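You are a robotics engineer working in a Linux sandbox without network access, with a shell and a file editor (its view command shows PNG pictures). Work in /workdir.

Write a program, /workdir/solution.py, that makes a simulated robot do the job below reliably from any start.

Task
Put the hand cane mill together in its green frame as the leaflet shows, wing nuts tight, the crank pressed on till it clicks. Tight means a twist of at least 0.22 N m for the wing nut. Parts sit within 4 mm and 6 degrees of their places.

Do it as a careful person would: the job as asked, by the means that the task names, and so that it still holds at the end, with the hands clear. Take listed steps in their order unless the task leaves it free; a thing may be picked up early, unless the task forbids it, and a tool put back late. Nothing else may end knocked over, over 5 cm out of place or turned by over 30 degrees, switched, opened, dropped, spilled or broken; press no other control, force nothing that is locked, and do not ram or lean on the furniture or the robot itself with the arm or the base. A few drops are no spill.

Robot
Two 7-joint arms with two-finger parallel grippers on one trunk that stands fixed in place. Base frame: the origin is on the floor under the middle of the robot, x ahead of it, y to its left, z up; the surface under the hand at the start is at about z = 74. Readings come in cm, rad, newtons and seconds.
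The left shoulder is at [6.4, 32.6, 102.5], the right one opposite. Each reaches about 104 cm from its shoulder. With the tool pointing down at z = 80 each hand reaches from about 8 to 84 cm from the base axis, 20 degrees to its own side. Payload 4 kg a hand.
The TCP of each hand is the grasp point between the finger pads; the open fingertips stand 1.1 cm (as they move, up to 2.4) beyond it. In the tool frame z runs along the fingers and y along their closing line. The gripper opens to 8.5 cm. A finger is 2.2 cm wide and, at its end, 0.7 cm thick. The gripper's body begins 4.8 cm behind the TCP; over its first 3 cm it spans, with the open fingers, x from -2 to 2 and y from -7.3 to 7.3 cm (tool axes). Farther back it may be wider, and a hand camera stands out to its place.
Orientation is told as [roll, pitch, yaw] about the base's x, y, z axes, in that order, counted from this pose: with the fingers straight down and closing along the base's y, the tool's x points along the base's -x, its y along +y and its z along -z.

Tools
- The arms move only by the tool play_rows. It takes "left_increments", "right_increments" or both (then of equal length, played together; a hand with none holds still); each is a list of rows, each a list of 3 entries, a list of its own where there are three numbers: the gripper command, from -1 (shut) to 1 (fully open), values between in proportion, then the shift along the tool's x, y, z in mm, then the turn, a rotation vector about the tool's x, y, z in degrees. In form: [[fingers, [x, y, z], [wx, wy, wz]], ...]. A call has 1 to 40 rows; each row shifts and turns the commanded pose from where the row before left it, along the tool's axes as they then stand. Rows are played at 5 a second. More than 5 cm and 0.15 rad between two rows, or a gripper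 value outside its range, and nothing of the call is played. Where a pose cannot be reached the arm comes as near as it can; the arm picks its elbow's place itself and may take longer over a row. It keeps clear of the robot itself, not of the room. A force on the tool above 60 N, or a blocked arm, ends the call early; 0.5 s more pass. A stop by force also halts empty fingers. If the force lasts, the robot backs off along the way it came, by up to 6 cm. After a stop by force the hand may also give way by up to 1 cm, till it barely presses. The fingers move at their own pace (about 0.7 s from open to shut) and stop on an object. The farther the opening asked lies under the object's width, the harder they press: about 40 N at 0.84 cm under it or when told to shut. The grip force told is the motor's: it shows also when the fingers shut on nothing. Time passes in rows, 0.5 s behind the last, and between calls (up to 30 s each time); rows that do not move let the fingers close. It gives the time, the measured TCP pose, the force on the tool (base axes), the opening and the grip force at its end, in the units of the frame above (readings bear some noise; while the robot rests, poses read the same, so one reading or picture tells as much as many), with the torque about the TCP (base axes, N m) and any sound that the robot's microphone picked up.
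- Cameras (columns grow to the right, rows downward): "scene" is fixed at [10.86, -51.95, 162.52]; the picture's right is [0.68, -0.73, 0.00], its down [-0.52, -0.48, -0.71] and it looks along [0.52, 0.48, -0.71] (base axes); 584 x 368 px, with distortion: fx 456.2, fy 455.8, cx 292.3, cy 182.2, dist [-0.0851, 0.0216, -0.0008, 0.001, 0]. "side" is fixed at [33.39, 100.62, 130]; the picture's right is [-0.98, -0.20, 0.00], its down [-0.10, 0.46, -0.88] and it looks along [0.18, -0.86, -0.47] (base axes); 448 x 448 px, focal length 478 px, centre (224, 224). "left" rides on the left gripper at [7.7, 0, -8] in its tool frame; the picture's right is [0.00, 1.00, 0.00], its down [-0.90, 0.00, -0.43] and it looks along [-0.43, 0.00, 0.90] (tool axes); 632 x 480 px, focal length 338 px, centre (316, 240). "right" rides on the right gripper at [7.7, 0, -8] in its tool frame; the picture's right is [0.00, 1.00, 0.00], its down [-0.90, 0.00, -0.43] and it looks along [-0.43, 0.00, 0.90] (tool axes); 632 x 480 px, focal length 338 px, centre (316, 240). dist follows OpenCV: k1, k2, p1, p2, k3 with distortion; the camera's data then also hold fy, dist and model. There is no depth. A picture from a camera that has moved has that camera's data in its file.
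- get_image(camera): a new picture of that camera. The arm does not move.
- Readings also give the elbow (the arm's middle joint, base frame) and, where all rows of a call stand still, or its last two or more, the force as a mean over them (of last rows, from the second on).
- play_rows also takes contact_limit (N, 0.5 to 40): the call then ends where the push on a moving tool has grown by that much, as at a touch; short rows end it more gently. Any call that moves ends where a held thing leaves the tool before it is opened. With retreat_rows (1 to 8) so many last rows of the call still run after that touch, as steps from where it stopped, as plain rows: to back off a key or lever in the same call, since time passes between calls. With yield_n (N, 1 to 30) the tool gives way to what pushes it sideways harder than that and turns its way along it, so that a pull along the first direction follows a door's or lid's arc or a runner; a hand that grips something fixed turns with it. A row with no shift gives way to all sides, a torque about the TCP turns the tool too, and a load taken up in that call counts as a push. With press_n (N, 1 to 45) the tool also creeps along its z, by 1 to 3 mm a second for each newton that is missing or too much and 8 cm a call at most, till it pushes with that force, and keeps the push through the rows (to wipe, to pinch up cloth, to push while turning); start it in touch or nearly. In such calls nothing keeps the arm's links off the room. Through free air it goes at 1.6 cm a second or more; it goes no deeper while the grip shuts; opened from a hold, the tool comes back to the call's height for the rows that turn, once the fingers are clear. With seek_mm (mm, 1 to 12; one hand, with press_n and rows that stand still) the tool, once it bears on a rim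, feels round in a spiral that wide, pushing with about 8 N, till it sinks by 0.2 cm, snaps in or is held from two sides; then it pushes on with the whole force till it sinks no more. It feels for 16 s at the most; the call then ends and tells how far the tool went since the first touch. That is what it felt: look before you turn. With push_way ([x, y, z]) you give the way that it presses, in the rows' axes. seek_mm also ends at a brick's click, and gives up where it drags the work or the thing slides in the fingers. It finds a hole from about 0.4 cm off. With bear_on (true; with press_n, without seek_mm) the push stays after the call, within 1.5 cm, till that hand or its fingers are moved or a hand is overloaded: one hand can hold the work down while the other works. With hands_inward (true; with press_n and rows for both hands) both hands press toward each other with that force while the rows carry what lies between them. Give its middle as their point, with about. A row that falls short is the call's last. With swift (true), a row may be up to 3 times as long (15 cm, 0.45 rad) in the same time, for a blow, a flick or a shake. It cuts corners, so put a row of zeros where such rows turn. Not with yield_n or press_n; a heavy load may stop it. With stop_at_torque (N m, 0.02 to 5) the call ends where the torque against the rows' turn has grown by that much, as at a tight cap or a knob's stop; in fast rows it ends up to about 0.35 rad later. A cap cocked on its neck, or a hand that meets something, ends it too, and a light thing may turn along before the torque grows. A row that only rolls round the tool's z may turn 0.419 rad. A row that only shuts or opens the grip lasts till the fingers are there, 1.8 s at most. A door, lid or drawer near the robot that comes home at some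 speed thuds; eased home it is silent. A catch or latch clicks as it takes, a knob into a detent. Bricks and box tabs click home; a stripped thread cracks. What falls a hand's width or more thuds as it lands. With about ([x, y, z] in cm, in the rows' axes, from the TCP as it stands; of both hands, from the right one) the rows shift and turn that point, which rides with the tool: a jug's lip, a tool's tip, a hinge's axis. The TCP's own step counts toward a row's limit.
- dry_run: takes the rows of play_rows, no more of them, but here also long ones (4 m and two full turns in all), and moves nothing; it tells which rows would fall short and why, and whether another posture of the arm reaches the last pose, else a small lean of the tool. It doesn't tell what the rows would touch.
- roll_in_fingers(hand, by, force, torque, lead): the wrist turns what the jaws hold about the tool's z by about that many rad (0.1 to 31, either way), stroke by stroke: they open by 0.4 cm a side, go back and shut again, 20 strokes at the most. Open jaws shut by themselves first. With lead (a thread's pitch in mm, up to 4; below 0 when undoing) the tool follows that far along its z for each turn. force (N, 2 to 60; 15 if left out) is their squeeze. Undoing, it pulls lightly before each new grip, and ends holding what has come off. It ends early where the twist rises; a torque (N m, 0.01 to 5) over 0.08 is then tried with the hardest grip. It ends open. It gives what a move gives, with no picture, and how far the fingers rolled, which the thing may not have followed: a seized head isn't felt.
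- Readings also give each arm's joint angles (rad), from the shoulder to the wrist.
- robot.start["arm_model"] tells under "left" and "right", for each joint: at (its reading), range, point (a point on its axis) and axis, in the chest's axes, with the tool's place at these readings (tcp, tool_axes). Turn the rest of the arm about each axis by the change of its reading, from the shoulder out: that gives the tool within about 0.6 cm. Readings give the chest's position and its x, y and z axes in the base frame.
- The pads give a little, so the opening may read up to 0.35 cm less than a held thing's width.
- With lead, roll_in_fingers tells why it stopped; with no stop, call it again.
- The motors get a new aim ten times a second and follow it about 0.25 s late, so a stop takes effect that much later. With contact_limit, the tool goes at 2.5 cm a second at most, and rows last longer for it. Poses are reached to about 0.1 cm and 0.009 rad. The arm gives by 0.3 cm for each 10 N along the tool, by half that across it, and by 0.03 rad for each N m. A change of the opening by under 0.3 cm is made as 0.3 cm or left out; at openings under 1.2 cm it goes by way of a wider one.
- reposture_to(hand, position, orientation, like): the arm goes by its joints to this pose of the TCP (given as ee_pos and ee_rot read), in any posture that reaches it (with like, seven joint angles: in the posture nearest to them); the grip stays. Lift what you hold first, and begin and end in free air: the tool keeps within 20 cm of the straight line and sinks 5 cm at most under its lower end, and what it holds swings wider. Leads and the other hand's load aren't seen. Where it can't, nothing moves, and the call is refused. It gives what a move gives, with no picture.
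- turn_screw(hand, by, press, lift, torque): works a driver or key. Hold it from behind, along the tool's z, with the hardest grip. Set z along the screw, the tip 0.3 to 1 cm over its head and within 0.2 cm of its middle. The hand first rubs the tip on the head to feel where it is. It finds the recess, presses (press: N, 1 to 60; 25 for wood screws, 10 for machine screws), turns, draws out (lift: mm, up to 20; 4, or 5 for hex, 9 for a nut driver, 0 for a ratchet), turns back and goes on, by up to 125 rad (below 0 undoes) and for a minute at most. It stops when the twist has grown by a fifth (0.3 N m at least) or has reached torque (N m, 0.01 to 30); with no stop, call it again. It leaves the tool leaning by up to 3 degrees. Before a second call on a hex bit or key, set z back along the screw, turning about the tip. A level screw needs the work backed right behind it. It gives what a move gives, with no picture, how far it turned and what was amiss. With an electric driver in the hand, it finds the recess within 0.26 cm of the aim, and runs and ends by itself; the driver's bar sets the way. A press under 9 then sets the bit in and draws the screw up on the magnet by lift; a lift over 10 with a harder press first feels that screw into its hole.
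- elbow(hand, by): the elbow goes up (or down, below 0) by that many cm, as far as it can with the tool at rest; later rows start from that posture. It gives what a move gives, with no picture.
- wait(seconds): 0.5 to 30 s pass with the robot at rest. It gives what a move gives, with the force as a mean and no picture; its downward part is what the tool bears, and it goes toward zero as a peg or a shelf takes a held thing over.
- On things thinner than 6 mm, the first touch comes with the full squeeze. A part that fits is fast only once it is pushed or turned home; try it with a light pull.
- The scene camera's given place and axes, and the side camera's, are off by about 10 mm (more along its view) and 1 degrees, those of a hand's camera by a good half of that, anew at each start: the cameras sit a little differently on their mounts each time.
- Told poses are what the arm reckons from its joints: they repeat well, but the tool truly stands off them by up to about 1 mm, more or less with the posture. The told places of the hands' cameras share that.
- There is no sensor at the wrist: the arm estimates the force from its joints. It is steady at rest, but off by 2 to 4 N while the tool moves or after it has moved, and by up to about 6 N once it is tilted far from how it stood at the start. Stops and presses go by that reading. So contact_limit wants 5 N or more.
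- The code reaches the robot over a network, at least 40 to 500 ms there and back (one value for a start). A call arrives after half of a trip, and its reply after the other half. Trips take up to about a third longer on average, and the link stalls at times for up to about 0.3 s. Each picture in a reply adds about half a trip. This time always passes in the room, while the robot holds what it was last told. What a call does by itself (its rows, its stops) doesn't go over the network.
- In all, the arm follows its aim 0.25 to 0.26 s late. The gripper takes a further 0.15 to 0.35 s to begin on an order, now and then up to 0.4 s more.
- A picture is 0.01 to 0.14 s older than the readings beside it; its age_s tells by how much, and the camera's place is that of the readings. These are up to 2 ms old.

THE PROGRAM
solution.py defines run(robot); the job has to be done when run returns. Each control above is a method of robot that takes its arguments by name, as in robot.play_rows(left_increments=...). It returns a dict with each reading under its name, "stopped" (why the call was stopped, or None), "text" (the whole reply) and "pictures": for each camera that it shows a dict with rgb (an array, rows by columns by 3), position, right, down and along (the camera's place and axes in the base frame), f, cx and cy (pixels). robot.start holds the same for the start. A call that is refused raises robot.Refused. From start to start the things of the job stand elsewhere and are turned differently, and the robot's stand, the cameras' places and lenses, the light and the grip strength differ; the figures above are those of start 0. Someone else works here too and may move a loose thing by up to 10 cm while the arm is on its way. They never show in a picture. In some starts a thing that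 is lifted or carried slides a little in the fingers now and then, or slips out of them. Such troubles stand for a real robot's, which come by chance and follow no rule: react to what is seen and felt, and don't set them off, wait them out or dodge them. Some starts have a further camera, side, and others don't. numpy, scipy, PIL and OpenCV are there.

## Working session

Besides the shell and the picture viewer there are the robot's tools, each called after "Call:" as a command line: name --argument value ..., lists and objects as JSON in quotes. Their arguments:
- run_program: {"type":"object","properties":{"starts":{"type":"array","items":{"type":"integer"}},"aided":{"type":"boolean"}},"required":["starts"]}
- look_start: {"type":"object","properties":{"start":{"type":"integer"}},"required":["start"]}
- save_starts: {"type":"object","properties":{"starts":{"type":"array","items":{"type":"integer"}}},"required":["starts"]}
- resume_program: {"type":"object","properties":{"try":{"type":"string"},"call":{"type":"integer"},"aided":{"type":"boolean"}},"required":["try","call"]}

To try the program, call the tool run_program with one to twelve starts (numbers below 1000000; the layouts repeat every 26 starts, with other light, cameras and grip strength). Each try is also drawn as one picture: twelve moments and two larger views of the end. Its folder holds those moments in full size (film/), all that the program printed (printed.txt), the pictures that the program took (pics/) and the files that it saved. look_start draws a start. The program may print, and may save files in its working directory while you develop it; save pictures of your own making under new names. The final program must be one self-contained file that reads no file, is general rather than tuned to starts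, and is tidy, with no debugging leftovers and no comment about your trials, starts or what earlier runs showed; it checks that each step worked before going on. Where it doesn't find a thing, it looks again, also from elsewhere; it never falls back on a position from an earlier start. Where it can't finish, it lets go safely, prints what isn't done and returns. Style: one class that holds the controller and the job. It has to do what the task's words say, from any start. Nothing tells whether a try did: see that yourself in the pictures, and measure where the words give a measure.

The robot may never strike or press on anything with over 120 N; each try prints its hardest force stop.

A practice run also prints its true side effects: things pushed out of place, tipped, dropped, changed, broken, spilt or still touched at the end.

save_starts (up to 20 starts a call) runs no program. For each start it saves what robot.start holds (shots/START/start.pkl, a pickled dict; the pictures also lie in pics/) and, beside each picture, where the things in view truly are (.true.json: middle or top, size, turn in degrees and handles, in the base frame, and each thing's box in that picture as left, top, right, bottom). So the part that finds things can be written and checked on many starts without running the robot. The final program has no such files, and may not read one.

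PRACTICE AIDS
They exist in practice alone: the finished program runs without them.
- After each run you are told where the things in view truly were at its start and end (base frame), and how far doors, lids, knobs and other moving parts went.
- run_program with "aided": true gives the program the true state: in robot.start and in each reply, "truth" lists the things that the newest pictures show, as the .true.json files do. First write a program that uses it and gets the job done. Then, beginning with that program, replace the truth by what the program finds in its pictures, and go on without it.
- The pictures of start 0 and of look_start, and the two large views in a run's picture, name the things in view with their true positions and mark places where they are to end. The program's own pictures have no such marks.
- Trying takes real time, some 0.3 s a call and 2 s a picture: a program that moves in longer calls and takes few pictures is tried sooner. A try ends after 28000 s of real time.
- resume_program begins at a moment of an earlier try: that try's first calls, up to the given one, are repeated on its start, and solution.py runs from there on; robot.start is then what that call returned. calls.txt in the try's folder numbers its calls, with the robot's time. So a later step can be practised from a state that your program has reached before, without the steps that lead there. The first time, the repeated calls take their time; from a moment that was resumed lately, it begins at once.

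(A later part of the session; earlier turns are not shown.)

```bash
cd /workdir && cat src/j_plan.py src/k_skills.py
```

```text
    # ------------------------------------------------------------ planning

    def drawbacks(self, thing, spots):
        """How much the things round each spot of the table, and mishaps there, would hinder a hand that takes a thing."""
        columns = (spots[:, None] + np.outer((0.3, 3, 6), Z)).reshape(-1, 3)
        gaps = [distance(other.kind.model, place(inv(other.pose), columns)).reshape(-1, 3).min(1)
                for other in self.others(thing)]
        gaps += [np.linalg.norm(spots[:, :2] - failed[:2, 3], axis=1) for _, failed in self.setbacks]
        free = np.min(gaps, axis=0) - thing.kind.model.radius
        return 4 * (7 - free).clip(0) + 40 * (1.5 - free).clip(0, 1)

    def free_spots(self, thing):
        """Free places on the table to put a thing down: near where it is, and where one hand or both work well."""
        grid = box(np.arange(38, 82, 3), np.arange(-51, 52, 3), (self.level,))
        grid = grid[np.abs(grid[:, 1] - self.frame.pose[1, 3]) < TABLE[1, 1] - 12]
        drawbacks = self.drawbacks(thing, grid)
        wishes = [thing.pose[:2, 3], (46, -14), (46, 14), (58, -32), (58, 32)]
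        return grid[list({np.argmin(np.linalg.norm(grid[:, :2] - wish, axis=1) + drawbacks) for wish in wishes})]

    def way_up(self, thing):
        """Shifts that take a thing up from where it lies, and out from under what stands close by."""
        def room(aside):
            way = [moved(thing.pose, aside + up * Z) for up in (0.6, 2, 4, 6)]
            return min(self.freedom(thing, T, 0.7) for T in way) - 0.15 * aside.any()

        if room(0 * X) > self.freedom(thing, thing.pose, 0.7) - 0.1:
            return LIFT
        aside = max([0 * X] + [1.5 * place(turn(Z, heading), X) for heading in range(0, 360, 45)], key=room)
        return aside + np.outer((2, 0.6), Z) if aside.any() else LIFT

    def stops_for(self, thing, step):
        """Where a thing is now, its seats, and places to put it down for a new grip."""
        def stop(rest, entry=LIFT, cost=0, seat=False, left_at=None):
            T = rest if left_at is None else left_at
            path = [moved(rest if seat else T, by) for by in entry] + [T]
            return Record(rest=rest, pose=T, path=path, cost=cost, seat=seat)

        frame, kind = self.frame.pose, thing.kind
        entry = step.entry @ frame[:3, :3].T
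        way = unit(entry[-1])
        seats = [stop(T, entry, drop, True, moved(T, drop * way))
                 for seat in step.seats for twin in kind.twins for T in [frame @ seat @ twin] for drop in step.drops]
        rests = [stop(T @ lie.pose, cost=0.01 * apart(T, thing.pose)[0] + 0.2 * bool(k), left_at=T @ tilted)
                 for spot in self.free_spots(thing) for k, lie in enumerate(kind.lies) for tilted in lie.tilted
                 for T in (pose(spot) @ turn(Z, yaw) for yaw in range(0, lie.period, 30))]
        if thing.source is not None:
            rests.append(stop(thing.source, cost=0.5))
        here, off = stop(thing.pose, self.way_up(thing)), (usual_way_up(kind, thing.pose) - seats[0].rest)[:3, 3]
        if np.linalg.norm(np.cross(off, way)) < 1 and -0.5 < off @ way < entry[-1] @ way:
            here = stop(thing.pose, entry - (off @ way) * way, seat=True)
        return [here] + seats + rests, range(1, len(seats) + 1)

    def ill_luck(self, arm, tools):
        """A cost for tool poses like those at which this step has gone wrong before."""
        return sum(3 * (np.linalg.norm((tools - failed)[..., :3, :] * (4, 4, 4, 1), axis=(-2, -1)) < 1.5)
                   for other, failed in self.setbacks if other is arm)

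    def hold_costs(self, stops, grasps, step):
        """What each grasp by each arm costs at each stop, judged by reach and by the room above the table."""
        grips, widths = np.array([grasp.tool for grasp in grasps]), np.array([grasp.width for grasp in grasps])
        tools, hovers = (np.array([stop.path[k] for stop in stops])[:, None] @ grips for k in (-1, 0))
        lean = np.degrees(np.arccos(-tools[..., 2, 2].clip(-1, 1)))
        possible = lean < 70
        for width in set(widths):
            corners = hand_model(round(width, 1)).whole.corners
            corners = corners[ConvexHull(corners).vertices]
            rows = tools[:, widths == width, 2]
            possible[:, widths == width] &= (rows[..., :3] @ corners.T).min(-1) + rows[..., 3] > self.level + 0.08
        seated, awkward = [stop.seat for stop in stops], 0.012 * lean
        if step.name == "wing nut":
            possible[seated] &= (grips[:, 2, 2] < -0.999) & (widths < 1)
        if step.name == "crank":    # the wrist bears a sideways push best when the hand points a little forward
            awkward[seated] += 12 * np.abs(tools[seated, :, 0, 2] - 0.3)
        costs = np.full((len(stops), 2, len(grasps)), np.inf)
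        for k, arm in enumerate(self.arms):
            costs[:, k][possible] = np.maximum(*(postures(arm, T[possible])[1].min(1) for T in (tools, hovers)))
            costs[:, k] += self.ill_luck(arm, tools)
        costs += (awkward + np.add.outer([stop.cost for stop in stops], [0.5 * grasp.cost for grasp in grasps]))[:, None]
        return costs.reshape(len(stops), -1)

    def crowding(self, thing, stop, arm, grasp):
        """The cost of what stands in the hand's way at a stop."""
        tool = stop.pose @ grasp.tool
        opening = grasp.width + (RELEASE if stop.seat else SLACK)
        way_in = through([T @ grasp.tool for T in stop.path], 1.5) + [stop.path[0] @ grasp.tool]
        way_out = [tool] + [backed(arm, tool, back) for back in (2, 4, 6.5, 9)]
        if not reaches(arm, way_in + way_out).all():
            return np.inf
        room = 1.0
        for T, width in [(T, opening) for T in way_out] + [(T, grasp.width) for T in way_in]:
            room = self.room(T, width, apart_from=thing, enough=room) if room > 0.05 else room
        if room <= 0.05:
            return np.inf
        hidden = self.hidden(thing, stop.pose, (tool @ MOUNT)[:3, 3])
        return 0.25 * (1 - room) / (room + 0.1) + 5 * hidden ** 3

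    def hidden(self, thing, T, eye):
        """The share of a thing's edges at the pose T that other things hide from the eye."""
        model = thing.kind.model
        points = place(T, model.points[visible(model, place(inv(T), eye))[::3]])
        return np.any([hides(other.kind.model, place(inv(other.pose), points), place(inv(other.pose), eye))
                       for other in self.others(thing)], axis=0).mean()

    def plan(self, thing, step):
        """The next leg of a thing's way to its seat, if there is one: the arm, its grasp and both ends."""
        stops, ends = self.stops_for(thing, step)
        holder = self.holder()
        grasps = grasps_of(thing.kind) + ([holder.grip.planned] if holder else [])
        holds = list(itertools.product(self.arms, grasps))
        costs = self.hold_costs(stops, grasps, step)
        checked = np.zeros(costs.shape, bool)
        if holder:
            costs[0] = [0 if arm is holder and grasp is holder.grip.planned else np.inf for arm, grasp in holds]
            checked[0] = True
        while True:
            total, legs = cheapest_chain(costs, ends)
            if total > HOPELESS:
                return None
            unchecked = [(stop, hold) for start, hold, end in legs for stop in (start, end) if not checked[stop, hold]]
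            if not unchecked:
                arm, grasp = holds[legs[0][1]]
                return Record(arm=arm, grasp=grasp, start=stops[0], stop=stops[legs[0][2]])
            for stop, hold in sorted(set(unchecked)):
                costs[stop, hold] += self.crowding(thing, stops[stop], *holds[hold])
                checked[stop, hold] = True
                if costs[stop, hold] == np.inf:
                    break

    def plan_rough(self, thing, step):
        """Any grip that takes a thing up from where it lies, if there is one."""
        here, grasps = self.stops_for(thing, step)[0][0], grasps_of(thing.kind) + rough_grasps(thing, self.level)
        here.seat = False
        holds = list(itertools.product(self.arms, grasps))
        costs = self.hold_costs([here], grasps, step)[0]
        least, best = HOPELESS, None
        for cost, (arm, grasp) in sorted(zip(costs, holds), key=lambda entry: entry[0]):
            if cost < least and (cost := cost + self.crowding(thing, here, arm, grasp)) < least:
                least, best = cost, Record(arm=arm, grasp=grasp, start=here)
        return best

    # ------------------------------------------------------------ handling

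    def take(self, thing, leg):
        """Grips a thing, looking at it on the way; tells whether it lay as planned."""
        arm, grasp, planned = leg.arm, leg.grasp, thing.pose
        opening, T = grasp.width + (RELEASE if leg.start.seat else SLACK), planned @ grasp.tool
        narrow = min(arm.opening, max(opening, 1.3))
        if self.room(arm.at, narrow) < min(0.5, self.room(arm.at, arm.opening)):    # the fingers lengthen as they shut
            self.glide(arm, backed(arm, arm.at, 4))
        arm.opening = narrow
        for back in (9, 4):
            if back == 9:
                self.travel(arm, backed(arm, T, back))
            elif not self.feel(arm, backed(arm, T, back)):
                raise RuntimeError(f"something is in the way to the {thing.kind.name}")
            arm.opening = max(opening, 1.3)
            thing.seen = self.check_place(thing, self.look(arm))
            T = level_change(planned, thing.pose, thing.kind.model.middle) @ planned @ grasp.tool
            if not thing.seen or unlike(planned @ grasp.tool, T) > 1.2:
                return False
        if not self.feel(arm, backed(arm, T, 3.5), T @ shift(z=-0.6)) or (
                not self.feel(arm, T, pace=0.2) and apart(arm.at, T)[0] > 0.3):
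            self.glide(arm, backed(arm, T, 4))
            raise RuntimeError(f"the fingers struck the {thing.kind.name}")
        if place(T, hand_model(grasp.width).fingers.corners)[:, 2].min() < self.level + 0.35:
            self.feel(arm, moved(T, -1.2 * Z), force=5, pace=0.12)
            T = moved(T, ((arm.at - T)[2, 3] + SKIM) * Z)
            self.glide(arm, T)
        if grasp.width > 1.5:
            self.set_fingers(arm, grasp.width - 0.25)
        self.set_fingers(arm, 0)
        if not max(grasp.width - grasp.give, EMPTY) < arm.width < grasp.width + 0.3:
            self.let_go(arm, opening)
            raise RuntimeError(f"the fingers missed the {thing.kind.name}")
        thing.source, arm.held, self.clicked = None if leg.start.seat else thing.pose, thing, False
        arm.grip = Record(tool=inv(thing.pose) @ T, width=grasp.width, planned=grasp, doubt=0.06)
        return True

    def lift(self, arm, stop):
        """Takes the held thing up from where it lay."""
        if not self.feel(arm, *(moved(arm.at, (T - stop.pose)[:3, 3]) for T in stop.path[-2::-1]), force=25):
            self.let_go(arm, arm.grip.width + RELEASE)
            raise RuntimeError("the part doesn't come up")

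    def pluck(self, thing, step):
        """Takes up a thing that none of its proper grips can take, by any other grip, or else a part that is in its way."""
        def room(other):
            return gap(thing.kind.model, thing.pose, other.kind.model, other.pose, 5)

        neighbours = [other for other in self.others(thing) if other.kind.pinches and not other.fitted and room(other) < 5]
        for part in [thing, *sorted(neighbours, key=room)]:
            if not part.seen:
                self.find_again(part)
            leg = self.plan_rough(part, step)
            if leg:
                self.aim = leg.arm, part.pose @ leg.grasp.tool
                if self.take(part, leg):
                    self.lift(leg.arm, leg.start)
                return
        thing.seen = False
        self.drag(thing)

    def drag(self, thing):
        """Draws a thing that no grip takes out into the open, with the shut fingertips on its top."""
        def room(by):
            free = min(self.freedom(thing, moved(thing.pose, share * by), 2) for share in np.arange(0.2, 1.1, 0.2))
            return free * self.on_table(thing, moved(thing.pose, 2 * by))

        model = thing.kind.model
        by = max((place(turn(Z, heading), -12 * X) for heading in (0, 30, -30, 60, -60, 90, -90)), key=room)
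        core = place(thing.pose, min(model.solids, key=lambda solid: np.linalg.norm(solid.mean(0) - model.middle)))
        spot = np.r_[core.mean(0)[:2], core[:, 2].max()]
        up = (place(thing.pose, model.corners)[:, 2].max() - spot[2] + 3) * Z
        for lean, arm, aside in itertools.product(range(0, 70, 5), self.arms * int(room(by) > 0), (0, 25, -25)):
            T = moved(leaning(lean, azimuth(spot - arm.shoulder) + aside, 0), spot) @ shift(z=-fingertip(0))
            way = [moved(T, up), moved(T, 0.8 * Z), moved(T, 0.8 * Z + by)]
            easy = postures(arm, way)[1].min(1).max() + self.ill_luck(arm, T) < 3
            if easy and all(self.room(tool, 0, apart_from=thing) > 0.3 for tool in through(way, 2)):
                self.aim, arm.opening = (arm, T), 0
                self.travel(arm, way[0])
                self.feel(arm, moved(T, -0.5 * Z), force=6)
                self.press(arm, through([arm.at, moved(arm.at, by)], 0.6), -Z, 10)
                self.glide(arm, moved(arm.at, up))
                thing.pose = moved(thing.pose, by)
                return
        raise RuntimeError(f"no grip takes the {thing.kind.name}")

    def let_go(self, arm, opening):
        arm.held = None
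        self.set_fingers(arm, max(opening, 1.3))
        self.glide(arm, backed(arm, arm.at, 4))

    def put_down(self, arm, stop):
        self.travel(arm, stop.path[0] @ arm.grip.tool)
        self.check_grip(arm, self.look(arm))
        T = stop.pose @ arm.grip.tool
        if not self.feel(arm, moved(T, 0.5 * Z)):
            self.glide(arm, moved(T, LIFT[0]))
            raise RuntimeError(f"something lies under the {arm.held.kind.name}")
        self.feel(arm, moved(T, -0.05 * Z), force=5, pace=0.15)
        arm.held.pose = stop.rest
        self.let_go(arm, arm.grip.width + SLACK)

    def set_aside(self, arm):
        """Puts down what the hand holds by feel alone, and as nearly upright as it knows."""
        thing = arm.held
        spot = min(self.free_spots(thing), key=lambda spot: np.linalg.norm(spot - (52, -28 * arm.side, self.level)))
        tools = np.array([moved(leaning(lean, toward, roll), spot + 4 * Z)
                          for lean in (0, 25, 50) for toward in range(0, 360, 30) for roll in (0, 180)])
        hovers = moved(tools, 2 * thing.kind.model.radius * Z)
        costs = (np.maximum(*(postures(arm, T)[1].min(1) for T in (tools, hovers))) + self.ill_luck(arm, tools)
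                 + 3 * tools[:, 2, 2] - thing.kind.model.radius * (tools @ inv(arm.grip.tool))[:, 2, 2])
        best = min(range(len(tools)), key=lambda k: costs[k] + 20 * (self.room(tools[k], FULL_OPEN, apart_from=thing) < 0.5))
        self.aim = arm, tools[best]
        self.travel(arm, hovers[best])
        self.feel(arm, moved(tools[best], -2 * Z), force=6)
        self.let_go(arm, FULL_OPEN)
        thing.seen = False

    def sight(self, arm, stop):
        """Measures the held part and the frame in one picture; returns the stop's path as it is seen from here."""
        view = self.look(arm)
        self.check_grip(arm, view)
        drift = self.drift(view, stop.path[-2][:3, 3])
        return [drift @ T for T in stop.path]

    def line_up(self, arm, stop):
        """Brings the held part exactly before its seat; returns the rest of its way, for the tool."""
        for tries in range(3):
            path = self.sight(arm, stop)
            miss = unlike(arm.held.pose, path[-2])
            if miss < 0.08 or tries == 2:
                return [T @ arm.grip.tool for T in path[-2:]]
            self.glide(arm, between(arm.at, path[-2] @ arm.grip.tool, 0.6 if tries or miss < 0.15 else 1))

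    def insert(self, arm, stop):
        """Brings the held part to its seat, gently."""
        name = arm.held.kind.name
        self.travel(arm, stop.path[0] @ arm.grip.tool)
        if name == "crank":     # the wrist bears its push best with the elbow high
            self.call("elbow", hand=arm.name, by=20)
        path = self.sight(arm, stop)
        if self.crowding(arm.held, stop, arm, arm.grip.planned) == np.inf:
            raise RuntimeError(f"the {name} has slid in the fingers")
        arm.way_out = [path[0] @ arm.grip.tool]
        for T in path[1:-1]:
            if not self.feel(arm, T @ arm.grip.tool, force=8):
                raise RuntimeError(f"the {name} touched something on its way in")
            arm.way_out.insert(0, arm.at)
        way = unit((path[-1] - path[-2])[:3, 3])
        for aside, force, tolerance in ((0, 8, 0.35), (0, 12, 0.45), (0.13, 12, 0.45), (-0.13, 12, 0.45)):
            before, home = self.line_up(arm, stop)
            off = aside * unit(np.cross(way, home[:3, 1]))
            if not self.feel(arm, moved(before, off), moved(home, off + 0.1 * way), force=force, pace=0.3):
                arm.grip.doubt = 0.05
            seat = self.sight(arm, stop)[-1]
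            if unlike(arm.held.pose, seat) < tolerance:
                return
            self.glide(arm, moved(arm.at, (before - arm.at)[:3, 3] @ way * way))
        raise RuntimeError(f"the {name} doesn't go in")

    def press_on(self, arm, stop):
        """Presses the crank onto its spigot till it clicks."""
        way, straight = unit((stop.path[-1] - stop.path[-2])[:3, 3]), arm.at[:3, :3]
        for force in (28, 35, 42):
            if not self.press(arm, [arm.at] * 10, way, force) or self.clicked:
                break
        self.press(arm, [arm.at] * 10, way, 2)
        self.glide(arm, pose(arm.at[:3, 3], straight))
        if not self.clicked and self.feel(arm, moved(arm.at, -1.0 * way), force=10, pace=0.1):
            raise RuntimeError("the crank doesn't click")

    def roll(self, arm, degrees, sink=0.0, **options):
        """Turns the hand about its own axis, clockwise from above; tells whether nothing stopped it."""
        count = int(abs(degrees) / 12.1) + 1
        shares = np.arange(1, count + 1) / count
        return self.play(arm, [arm.at @ turn(Z, degrees * share) @ shift(z=sink * share) for share in shares], **options)

    def tighten(self, arm, idle):
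        """Turns a nut on in small steps; tells whether the twist rose well over its idle reading."""
        twists = [0]
        while arm.width > EMPTY and len(twists) < 10:
            self.roll(arm, 4)
            twists.append(arm.torque[2] - idle)
            if np.mean(twists[-2:]) > TIGHT or arm.width > 0.55 and twists[-1] > 0.6 * TIGHT:
                return True
        return False

    def screw_down(self, arm, stop):
        """Turns a nut down its stud by half turns, holding its wings by their faces, till it is tight."""
        nut, arm.held = arm.held, None
        grip = pose(arm.grip.planned.tool[2, 3] * Z, DOWN[:3, :3])
        idle, tight = [0], False
        for stroke in range(40):
            angle = np.clip(100 - arm.wound, 20, 240)
            if EMPTY < arm.width < 0.8:
                if self.roll(arm, angle, PITCH * angle / 360, stop_at_torque=0.35, **({} if stroke else {"press_n": 4})):
                    idle.append(arm.torque[2])
                else:
                    tight = self.tighten(arm, np.mean(idle))
            self.set_fingers(arm, NUT_OPENING)
            if arm.wound > 40 and not tight:
                self.roll(arm, -180)
            wings = self.measure_nut(arm, nut, arm.at @ inv(grip), stop.rest)
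            if tight and (nut.pose - stop.rest)[2, 3] < 0.3:
                stop.rest = pose(stop.rest[:3, 3], nut.pose[:3, :3])
                return
            if tight:
                raise RuntimeError("the wing nut jams on its stud")
            self.glide(arm, wings @ grip)
            self.set_fingers(arm, 0)
        raise RuntimeError("the wing nut doesn't get tight")

    def measure_nut(self, arm, nut, near, seat):
        """Measures how a nut stands on its stud; returns its pose as it is seen from here."""
        view = self.look(arm)
        drift = self.drift(view, seat[:3, 3])
        stud = place(drift, seat[:3, 3])
        for yaws, ups in (((0,), (0, 0.2, -0.2)), (range(-80, 100, 20), (0, 0.4, -0.4))):
            guesses = (shift(*stud[:2], near[2, 3] + up) @ turn(Z, azimuth(near[:3, 0]) + yaw) for yaw in yaws for up in ups)
            match = max((self.refit(nut, T, [view], T, [0.03, 0.03, 0.2, 0.003, 0.003, 0.1], (8, 5, 3)) for T in guesses),
                        key=lambda match: match.support)
            if match.support > SURE:
                break
        if match.support < 0.35:
            nut.seen = False
            raise RuntimeError("the wing nut isn't seen on its stud")
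        nut.pose = inv(drift) @ match.pose
        return shift(*stud[:2], match.pose[2, 3]) @ turn(Z, azimuth(match.pose[:3, 0]))

    def sits(self, arm, thing, seat):
        """Looks whether a part that was let go lies in its seat; the crank may have swung about its spigot."""
        swings = thing.kind.name == "crank"
        if swings:
            self.call("wait", seconds=4)
        view = self.look(arm)
        middle = place(seat, thing.kind.model.middle)
        drift = self.drift(view, middle)
        if swings:
            seat = inv(drift) @ max((self.refit(thing, drift @ seat @ turn(Y, angle), [view], drift @ seat,
                                                (0.01, 0.01, 0.01, 0.001, 0.2, 0.001), (14, 7, 4))
                                     for angle in range(0, 360, 15)), key=lambda match: match.matched * match.support).pose
        match = self.confirm(thing, drift @ seat, view, pose(middle), 0.05, [0.4] * 3 + [0.06] * 3,
                             [drift @ moved(seat, up * Z) for up in (0.5, 1, 1.7, 2.5)])
        thing.pose, thing.seen = inv(drift) @ match.pose, match.support > 0.3
        return thing.seen and unlike(thing.pose, seat) < 0.4
```

```bash
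cd /workdir && cat src/g_kinds.py src/c_shapes.py; cat runs/042_start139/printed.txt; ls runs/042_start139 runs/042_start139/pics | head -150
```

```text
# ---------------------------------------------------------------- the things, their grips and their places

UPRIGHT, HALF_TURN = np.eye(4), turn(Z, 180)
SLACK, RELEASE = 1.2, 0.7


def make_lie(model, rest, period=360, height=None, tilts=(0,)):
    """A way to lie on the table. It looks the same after turning by the period, and may be put down at the tilts."""
    def lowered(T):
        corners = place(T, model.corners)
        middle = (corners.min(0) + corners.max(0)) / 2
        return shift(-middle[0], -middle[1], height or -corners[:, 2].min()) @ T

    return Record(pose=lowered(rest), period=period, tilted=[lowered(turn(X, tilt) @ rest) for tilt in tilts])


def make_kinds():
    """All kinds of things, the large ones first.

    A lie is (rest, period, height, tilts). Twins are the turns that leave a thing as it is. A pinch is
    (a point between the pads, their closing line, their opening, how far the tips pass the point, its cost);
    the hand may stand at any multiple of the swing about that line.
    """
    def kind(name, model, lies, twins=(), pinches=(), count=1, wobble=0.004, swing=15):
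        return Record(name=name, model=model, lies=[make_lie(model, *lie) for lie in lies], twins=[UPRIGHT, *twins],
                      pinches=pinches, count=count, wobble=wobble, swing=swing, grasps=None)

    def roller(name, long):
        return kind(name, roller_model(long), [(UPRIGHT, 360, 3.53, ()), (turn(X, 2.3), 360, None, ())],
                    [turn(Y, angle) for angle in (-30, -15, 15, 30)],
                    [((0, y, 0), X, 4.36, 1.0, 0.3 * abs(y - 0.8)) for y in (-0.7, 0.8, 2.0)]
                    + [((0, 5.81, 0), X, 1.18, 0.6, 8)])

    def block(name, height, grooves):
        lies = [(UPRIGHT, 180), (turn(X, 90), 360 // grooves), (turn(Y, 90), 360 // grooves), (turn(X, 180), 180)]
        pinches = [((0, 0, height - 0.6), Y, 2.1, depth, cost) for depth, cost in ((0.6, 0), (0.25, 0.3))]
        pinches += [((0, 0, z), axis, width, depth, cost) for z in (height / 2, 0.8)
                    for axis, width, depth, cost in ((Y, 2.1, 0.55, 0.6), (X, 3.0, 0.55, 0.6), (X, 3.0, 0.05, 1.0))]
        flips = [shift(z=height) @ turn(axis, 180) for axis in (X, Y)] * (grooves - 1)
        return kind(name, block_model(height, grooves), lies[:5 - grooves], [HALF_TURN, *flips], pinches, 2)

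    kinds = [
        kind("frame", frame_model(), [(UPRIGHT,)]), kind("leaflet", leaflet_model(), [(UPRIGHT,)]),
        roller("long roller", True), roller("short roller", False), kind("roller rest", rest_model(), [(UPRIGHT, 180)]),
        kind("juice pan", pan_model(), [(UPRIGHT, 180), (turn(X, 90),), (turn(X, 180), 180)], [HALF_TURN],
             [((6.41, 0, 2.0), X, 0.14, 0.9, 0), ((0, 4.11, 2.0), Y, 0.14, 0.9, 0)]),
        kind("pulp strainer", strainer_model(), [(UPRIGHT, 180), (turn(X, 180), 180, None, ())], [HALF_TURN],
             [((5.955, 0, 2.0), X, 0.15, 0.55, 0)]
             + [((x, 4.01, z), Y, 0.84, 0.5, 1.5) for x in (0, 3, -3) for z in (0.8, 1.1)]),
        kind("gear guard", guard_model(), [(UPRIGHT,), (turn(X, 90),), (turn(X, -91),), (turn(Y, 90),), (turn(Y, -90),)], [],
             [((0, 1.35, 9.9), X, 0.42, 1.0, 0.3), ((0, -1.0, 10.0), X, 6.18, 1.0, 0), ((0, -1.0, 7.0), X, 6.18, 0.7, 0.5),
              ((0, -0.06, 10.4), Y, 4.07, 0.8, 1.2)]
             + [((x, -1.3, z), X, 0.28, 0.7, 4) for x in (2.95, -2.95) for z in (3, 7)]),
        kind("top bridge", bridge_model(), [(UPRIGHT, 180), (turn(X, 180), 180, None, ())], [HALF_TURN],
             [((0, 0, 1.8), X, 1.04, 0.7, 0), ((0, 0, 0.5), X, 5.38, 0.3, 0.8), ((0, 0, 1.8), Y, 4.24, 0.7, 1.0)]),
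        kind("feed chute", chute_model(), [(UPRIGHT,), (turn(X, 180),)], [],
             [((-1.3, 0, 1.2), Y, 5.92, 0.8, 0), ((-1.3, 0, 1.2), Y, 5.92, 0.35, 0.3)]
             + [((-1.3, y, 1.3), Y, 0.21, 0.6, 0.8) for y in (2.855, -2.855)]
             + [((0, y, 1.45), X, 5.66, 0.6, 1.2) for y in (2.855, -2.855)]),
        kind("crank", crank_model(), [(UPRIGHT,), (turn(X, 180),)], [],
             [((0, -0.5, 0), X, 2.4, 0.8, 0), ((0, -0.25, 0), X, 2.4, 0.6, 0.2), ((3.2, -2.05, 0), Y, 0.6, 0.7, 1.0),
              ((8.5, -5, 0), X, 2.34, 0.8, 1.5)]),
        block("tall block", 4.68, 2), block("short block", 3.22, 1),
        kind("wing nut", nut_model(),
             [(turn(X, 101) @ turn(Z, roll),) for roll in (11, -11)]
             + [(UPRIGHT, 180, None, (0, 35, -35)), (turn(X, 180), 180)], [HALF_TURN],
             [((0, 0, 1.7), Y, 0.3, 0.3, 0)]
             + [((0, 0, 1.5), place(turn(Z, roll), X), 3.4, 0.32, 0.3) for roll in (11, -11)],
             count=2, wobble=0.01, swing=5)]
    return {kind.name: kind for kind in kinds}


def make_steps():
    """The leaflet's steps: a part, its seats in the frame, and the way in, as shifts from the seat.

    Drops are heights above the seat from which the part may be left to slide home, or is screwed home.
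    """
    def step(name, at, *entry, turns=(UPRIGHT,), drops=(0,)):
        return Record(name=name, seats=[pose(at) @ T for T in turns], entry=np.array(entry, float), drops=drops)

    sides = (5.6, -5.6)
    return [step("juice pan", (-1.2, 0, 0.9), (0, 0, 17), (0, 0, 1.0)),
            step("pulp strainer", (-1.2, 0, 3.07), (-9, 0, 10), (-7.5, 0, 2.2), (0, 0, 1.4)),
            step("short roller", (0, 0, 8.41), (0, 0, 10), (0, 0, 2.6)),
            *[step("tall block", (0, y, 8.41), (0, 0, 10.5), (0, 0, 8.3)) for y in sides],
            step("long roller", (0, 0, 13.09), (0, 0, 5.5), (0, 0, 2.6)),
            *[step("short block", (0, y, 13.09), (0, 0, 5.8), (0, 0, 3.6), drops=(0, 1.0)) for y in sides],
            step("gear guard", (0, 9.0, 5.02), (0, 4, 4), (0, 0, 2.3)),
            step("top bridge", (0, 0, 16.4), (0, 0, 3.6), (0, 0, 2.4)),
            *[step("wing nut", (*stud, 17.2), (0, 0, 2.5), (0, 0, 1.7), drops=(0.8,)) for stud in STUDS],
            step("feed chute", (-5.73, 0, 9.9), (-3, 0, 4), (0, 0, 1.9)),
            step("crank", (0, -7.9, 13.09), (0, -5, 0), (0, -1.9, 0), turns=[turn(Y, angle) for angle in range(0, 360, 15)])]


def grasps_of(kind):
    """All ways to hold a kind of thing: the tool in the thing's axes, the opening and a cost."""
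    if kind.grasps is None:
        found = {}
        for pinch, angle, flip in itertools.product(kind.pinches, range(0, 360, kind.swing), (0, 180)):
            at, axis, width, depth, cost = pinch
            aim = pose(at, np.c_[np.cross(axis, -Z), axis, -Z]) @ turn(Y, angle) @ turn(Z, flip)
            for less in np.arange(0, max(depth, 0.1), 0.2):
                tool = aim @ shift(z=depth - less - fingertip(width))
                if all(gap(hand_model(round(width + more, 2)).whole, tool @ shift(z=-back), kind.model, UPRIGHT, 0.2) > least
                       for more, back, least in ((0.1, 0, 0.02), (SLACK, 0, 0.1), (SLACK, 1.5, 0.1), (SLACK, 3, 0.1))):
                    found.update({tuple((twin @ tool).round(2).ravel() + 0.0):
                                  Record(tool=twin @ tool, width=width, give=0.5, cost=cost + less) for twin in kind.twins})
                    break
        kind.grasps = list(found.values())
    return kind.grasps


def rough_grasps(thing, level):
    """Ways to pinch a thing across its middle from every side, as it lies. It may turn as the fingers shut."""
    model, grasps = thing.kind.model, []
    points = place(thing.pose, model.probes)
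    middle = points.mean(0)
    lowest = max(level + 0.12, points[:, 2].min() + 0.12, middle[2] - 0.8)
    for heading, aside in itertools.product(range(0, 180, 15), (0, 0.7, -0.7)):
        axes = pose(middle) @ turn(Z, heading) @ shift(x=aside)
        x, y, _ = place(inv(axes), points).T
        span = y[np.abs(x) < 1.5]
        width = round(float(np.ptp(span)), 1)
        for lean, flip in itertools.product(range(-60, 61, 10), (0, 180)) if width + SLACK < FULL_OPEN else ():
            aim = axes @ shift(y=span.min() + width / 2) @ DOWN @ turn(Y, lean) @ turn(Z, flip)
            tool = aim @ shift(z=0.4 - fingertip(width))
            tool = inv(thing.pose) @ moved(tool, (lowest - place(tool, hand_model(width).fingers.corners)[:, 2].min()) * Z)
            if gap(hand_model(round(width + SLACK, 1)).whole, tool, model, UPRIGHT, 0.2) > 0.1:
                from_below = 12 * max(tool[2, 2] - 0.3, 0)
                cost = 0.03 * abs(lean) + 0.5 * width + 3 * abs(aside) + from_below
                grasps.append(Record(tool=tool, width=width, give=width, cost=cost))
    return grasps


def cheapest_chain(costs, ends):
    """The cheapest way to hand a thing on from stop 0 to one of the ends.

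    costs[stop, hold] is what a hold costs at a stop. Returns its cost and its legs as (from, hold, to).
    """
    arrive, layers = np.r_[0, np.full(len(costs) - 1, np.inf)], []
    for _ in range(4):
        taking = arrive[:, None] + costs
        putting = taking.min(0) + costs + 2.5
        arrive = putting.min(1)
        layers.append((taking.argmin(0), putting.argmin(1), arrive))
    total, depth, stop = min((layer[2][end], depth, end) for depth, layer in enumerate(layers) for end in ends)
    legs = []
    for sources, holds, _ in layers[depth::-1]:
        legs.insert(0, (sources[holds[stop]], holds[stop], stop))
        stop = legs[0][0]
    return total, legs


def usual_way_up(kind, T):
    """Of the poses that look like T, the one that is most like a lie."""
    for _ in range(6):
        T = max((T @ twin for twin in kind.twins), key=lambda T: max(lie.pose[2, :3] @ T[2, :3] for lie in kind.lies))
    return T


def lies_like(thing):
    """The lies that are like the thing's present one."""
    likeness = [max(lie.pose[2, :3] @ (thing.pose @ twin)[2, :3] for twin in thing.kind.twins) for lie in thing.kind.lies]
    return [lie for lie, alike in zip(thing.kind.lies, likeness) if alike > max(likeness) - 0.1]


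# ---------------------------------------------------------------- the shapes of the hand and of the mill

FULL_OPEN = 8.52
STUDS = ((1.9, 5.6), (-1.9, -5.6))


def fingertip(width):
    """How far the fingertips stand beyond the TCP at an opening."""
    return np.sqrt(5.75 ** 2 - (width / 2 - 0.57) ** 2) - 3.3


@functools.lru_cache(maxsize=64)
def hand_model(width):
    """The hand at an opening, in the tool's axes: as a whole, and its fingers alone."""
    def link(half, *joints):
        return np.vstack([rod(0, at, (-half, 0.6), (half, 0.6), sides=8) for at in joints])

    y, tip = width / 2, fingertip(width)
    swing = np.arctan2(tip + 3.3, y - 0.57) - 0.99
    knuckle, heel = (3.06 + 3.17 * np.cos(swing), -8.35 + 3.17 * np.sin(swing)), (y + 2.55, tip - 5.1)
    fingers = both(1, box((-1.1, 1.1), (y, y + 0.72), (tip - 3.75, tip)),
                   np.r_[box((-0.8, 0.8), (y + 0.7, y + 1.3), (tip - 0.6,)), link(1.3, (y + 0.8, tip - 4.45), heel)],
                   link(1.95, (y + 0.8, tip - 4.45), (1.32, -7.75)), link(1.2, heel, knuckle, (3.06, -8.35)))
    body = [np.r_[box((-2, 2), (-2, 2), (-4.8,)), box((-2, 2), (-3.8, 3.8), (-7.8,))],
            np.r_[box((-2, 2), (-3.8, 3.8), (-7.8,)), rod(2, (0, 0), (-10, 3.9), (-14, 3.9), sides=12)],
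            box((6.3, 9.7), (-1.4, 1.4), (-11.5, -7.8)), prism(1, (-1, 1), [(3, -11.5), (3, -13), (8, -12), (7, -10)]),
            box((3, 8), (-4.6, 4.6), (-16.5, -13.8)), box((-5.6, -3), (-1.7, 1.7), (-11.8, -7.9)),
            rod(2, (0, 0), (-14, 4.6), (-22, 4.6), (-27, 6.5), (-36, 6.5), sides=8)]
    return Record(whole=make_model(fingers + body, step=0.5), fingers=make_model(fingers, step=0.5))


def pads_model():
    """The finger pads of the open hand, as its camera sees them."""
    y, tip = FULL_OPEN / 2, fingertip(FULL_OPEN)
    outline = [(side * x, tip - z) for side in (1, -1) for x, z in ((1.08, 3.68), (1.08, 0.5), (0.93, 0.17), (0.6, 0))]
    pad = [(x, face, z) for x, z in outline for face in (y + 0.07 + 0.065 * x, y + 0.65)]
    return make_model(both(1, np.array(pad)), step=0.15)


def frame_model():
    cheek = (5.0, 6.2)
    post = np.r_[box((1.1, 2.7), cheek, (6.7, 16.1)), box((1.3, 2.7), (5.2, 6.0), (16.4,))]
    return make_model(
        [box((-9.2, 6.8), (-7.97, 7.97), (0, 0.9)), box((-8.2, -7.8), (-4.3, 4.3), (0.9, 1.43)),
         box((5.4, 5.8), (-4.3, 4.3), (0.9, 1.43)), box((-3.29, 3.29), (6.2, 11.39), (4.4, 5.02))]
        + both(1, box((-8.2, 5.8), (4.3, 4.7), (0.9, 1.43)), box((-1.2, 1.2), (7.97, 10.2), (0, 0.45)),
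               prism(1, cheek, [(-5, 0.9), (5, 0.9), (2.7, 6.7), (-2.7, 6.7)]),
               prism(1, cheek, [(-2.7, 7.1), (-2.7, 9.9), (-6.8, 9.9), (-6.8, 9.3)]),
               rod(2, (-4.2, 5.6), (9.9, 0.35), (11.28, 0.35), (11.5, 0.19), sides=16),
               box((-0.62, 0.62), (4.55, 6.65), (6.7, 7.8)),
               *both(0, post, box((0.62, 1.5), (4.55, 6.65), (6.7, 8.41))))
        + both(0, rod(2, (1.9, 10.2), (5.02, 0.35), (6.69, 0.35), (6.91, 0.19), sides=16))
        + [rod(2, stud, (16.4, 0.29), (18.55, 0.29), sides=16) for stud in STUDS])


def pan_model():
    def corner(a, b):
        return [(a, 0), (a, b - 0.6), (a - 0.18, b - 0.18), (a - 0.6, b), (0, b)]

    outer, inner = corner(6.48, 4.18), corner(6.34, 4.04)
    walls = [prism(2, (0, 3.12), outer[i:i + 2] + inner[i:i + 2]) for i in range(4)]
    return make_model(both(0, *both(1, *walls, prism(2, (0, 0.14), inner + [(0, 0)]))))


def strainer_model():
    return make_model([box((-5.88, 5.88), (-3.59, 3.59), (0, 0.12))]
                      + both(0, box((5.88, 6.03), (-3.59, 3.59), (0, 1.1)), box((5.88, 6.03), (-1.4, 1.4), (1.1, 2.7)))
                      + both(1, box((-6.03, 6.03), (3.59, 3.77), (0, 1.1)), box((-6.03, 6.03), (3.77, 4.43), (0.95, 1.1))))


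def roller_model(long):
    collar = [rod(1, (0, 0), (-7.9, 0.87), (-7.3, 0.87))] if long else []
    return make_model([rod(1, (0, 0), (-4.41, 2.03), (-4.15, 2.17), (4.15, 2.17), (4.41, 2.03)),
                       rod(1, (0, 0), (7.21, 2.52), (8.21, 2.52)),
                       rod(1, (0, 0), (-9.5 if long else -6.79, 0.59), (8.42, 0.59), sides=16)] + collar)


def block_model(height, grooves):
    arc = np.linspace(0, np.pi, 7)
    xs, zs = 0.62 * np.cos(arc), 0.62 * np.sin(arc)
    tops = height - zs * (grooves - 1)
    slices = [prism(1, (-1.05, 1.05), [(xs[k], z[k]) for k in (i, i + 1) for z in (zs, tops)]) for i in range(6)]
    return make_model(slices + both(0, box((0.62, 1.06), (-1.05, 1.05), (0, height)),
                                    *both(1, box((1.06, 1.5), (0.655, 1.05), (0, height)))), step=0.15)


def guard_model():
    return make_model([box((-3.09, 3.09), (-0.27, 0.03), (0, 11.04)), box((-2.81, 2.81), (-2.1, -0.27), (10.76, 11.04)),
                       box((-3.09, 3.09), (0.03, 2.17), (0, 0.43)), box((-0.21, 0.21), (0.03, 1.97), (7.2, 11.0))]
                      + both(0, box((2.81, 3.09), (-2.1, -0.27), (0, 11.04))),
                      both(0, circle(2, 0.43, (1.9, 1.19), 0.43, 16)))


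def bridge_model():
    return make_model([box((-2.69, 2.69), (-6.6, 6.6), (0, 0.79)), box((-0.52, 0.52), (-2.12, 2.12), (0.79, 2.47))],
                      [circle(2, 0.79, stud, 0.39, 16) for stud in STUDS])


def chute_model():
    return make_model([box((0.3, 2.85), (-6.59, 6.59), (0, 0.16)), box((-2.81, 0.3), (-2.96, 2.96), (0, 0.16))]
                      + both(1, box((-2.81, 2.85), (2.75, 2.96), (0.16, 2.0))),
                      both(1, circle(2, 0.16, (1.58, 5.6), 0.45, 16)))


def nut_model():
    wing = prism(1, (-0.15, 0.15), [(0.7, 0.24), (1.3, 0.6), (1.7, 1.5), (1.5, 2.1), (0.9, 2.0), (0.5, 1.1)])
    return make_model([rod(2, (0, 0), (0, 0.85), (1.1, 0.64))] + both(0, wing),
                      [circle(2, 0, (0, 0), 0.42, 16), circle(2, 1.1, (0, 0), 0.34, 16)], step=0.12)


def crank_model():
    return make_model([rod(1, (0, 0), (-2.4, 1.2), (0, 1.2)), box((0, 8.5), (-2.34, -1.75), (-0.66, 0.66)),
                       rod(1, (8.5, 0), (-8.6, 0.89), (-8.2, 1.17), (-2.0, 1.17), (-1.6, 0.89))],
                      [circle(1, 0, (0, 0), 0.76)])


def rest_model():
    """The wooden rest of the rollers; their axes lie at x = +-4.1, z = 3.53."""
    stops = [box((x - 0.21, x + 0.21), (5.1, 6.1), (2.9, 3.7)) for x in (3.05, 5.15)]
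    rails = both(1, box((-6, 6), (5.1, 6.1), (0.5, 2.9)), *both(0, *stops))
    return make_model([box((-6.8, 6.8), (-7, 7), (0, 0.5))] + rails)


def leaflet_model():
    return make_model([prism(1, (-21.07, 21.07), [(0, 0.4), (0, 0), (15.2, 26.6), (19, 0)])], step=0.7)
trouble: stopped in row 16 (left hand): the held thing left the tool
trouble: the fingers missed the juice pan
trouble: the fingers missed the juice pan
trouble: the fingers missed the juice pan
trouble: there is no clear way for the hand
trouble: there is no clear way for the hand
trouble: there is no clear way for the hand
trouble: there is no clear way for the hand
trouble: there is no clear way for the hand
trouble: there is no clear way for the hand
trouble: there is no clear way for the hand
trouble: there is no clear way for the hand
trouble: there is no clear way for the hand
the juice pan isn't in its place; not fitted: juice pan, pulp strainer, short roller, tall block, tall block, long roller, short block, short block, gear guard, top bridge, wing nut, wing nut, feed chute, crank
trouble: there is no clear way for the hand
runs/042_start139:
calls.txt
film
film.png
pics
printed.txt
solution.py

runs/042_start139/pics:
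000_left.json
000_left.png
000_right.json
000_right.png
000_scene.json
000_scene.png
000_side.json
000_side.png
005_left.json
005_left.png
008_left.json
008_left.png
012_left.json
012_left.png
015_left.json
015_left.png
019_left.json
019_left.png
023_left.json
023_left.png
027_left.json
027_left.png
028_right.json
028_right.png
036_right.json
036_right.png
039_right.json
039_right.png
043_right.json
043_right.png
046_right.json
046_right.png
050_right.json
050_right.png
054_right.json
054_right.png
062_left.json
062_left.png
065_left.json
065_left.png
071_left.json
071_left.png
080_left.json
080_left.png
084_left.json
084_left.png
087_left.json
087_left.png
094_right.json
094_right.png
097_right.json
097_right.png
103_left.json
103_left.png
106_left.json
106_left.png
110_left.json
110_left.png
116_right.json
116_right.png
118_right.json
118_right.png
122_right.json
122_right.png
126_right.json
126_right.png
129_right.json
129_right.png
133_right.json
133_right.png
135_right.json
135_right.png
138_right.json
138_right.png
142_right.json
142_right.png
144_right.json
144_right.png
154_right.json
154_right.png
156_right.json
156_right.png
169_left.json
169_left.png
172_left.json
172_left.png
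174_left.json
174_left.png
178_left.json
178_left.png
180_left.json
180_left.png
192_right.json
192_right.png
199_left.json
199_left.png
202_left.json
202_left.png
205_left.json
205_left.png
211_right.json
211_right.png
213_right.json
213_right.png
219_right.json
219_right.png
221_right.json
221_right.png
223_right.json
223_right.png
225_right.json
225_right.png
227_right.json
227_right.png
230_right.json
230_right.png
232_right.json
232_right.png
234_right.json
234_right.png
236_right.json
236_right.png
238_right.json
238_right.png
```

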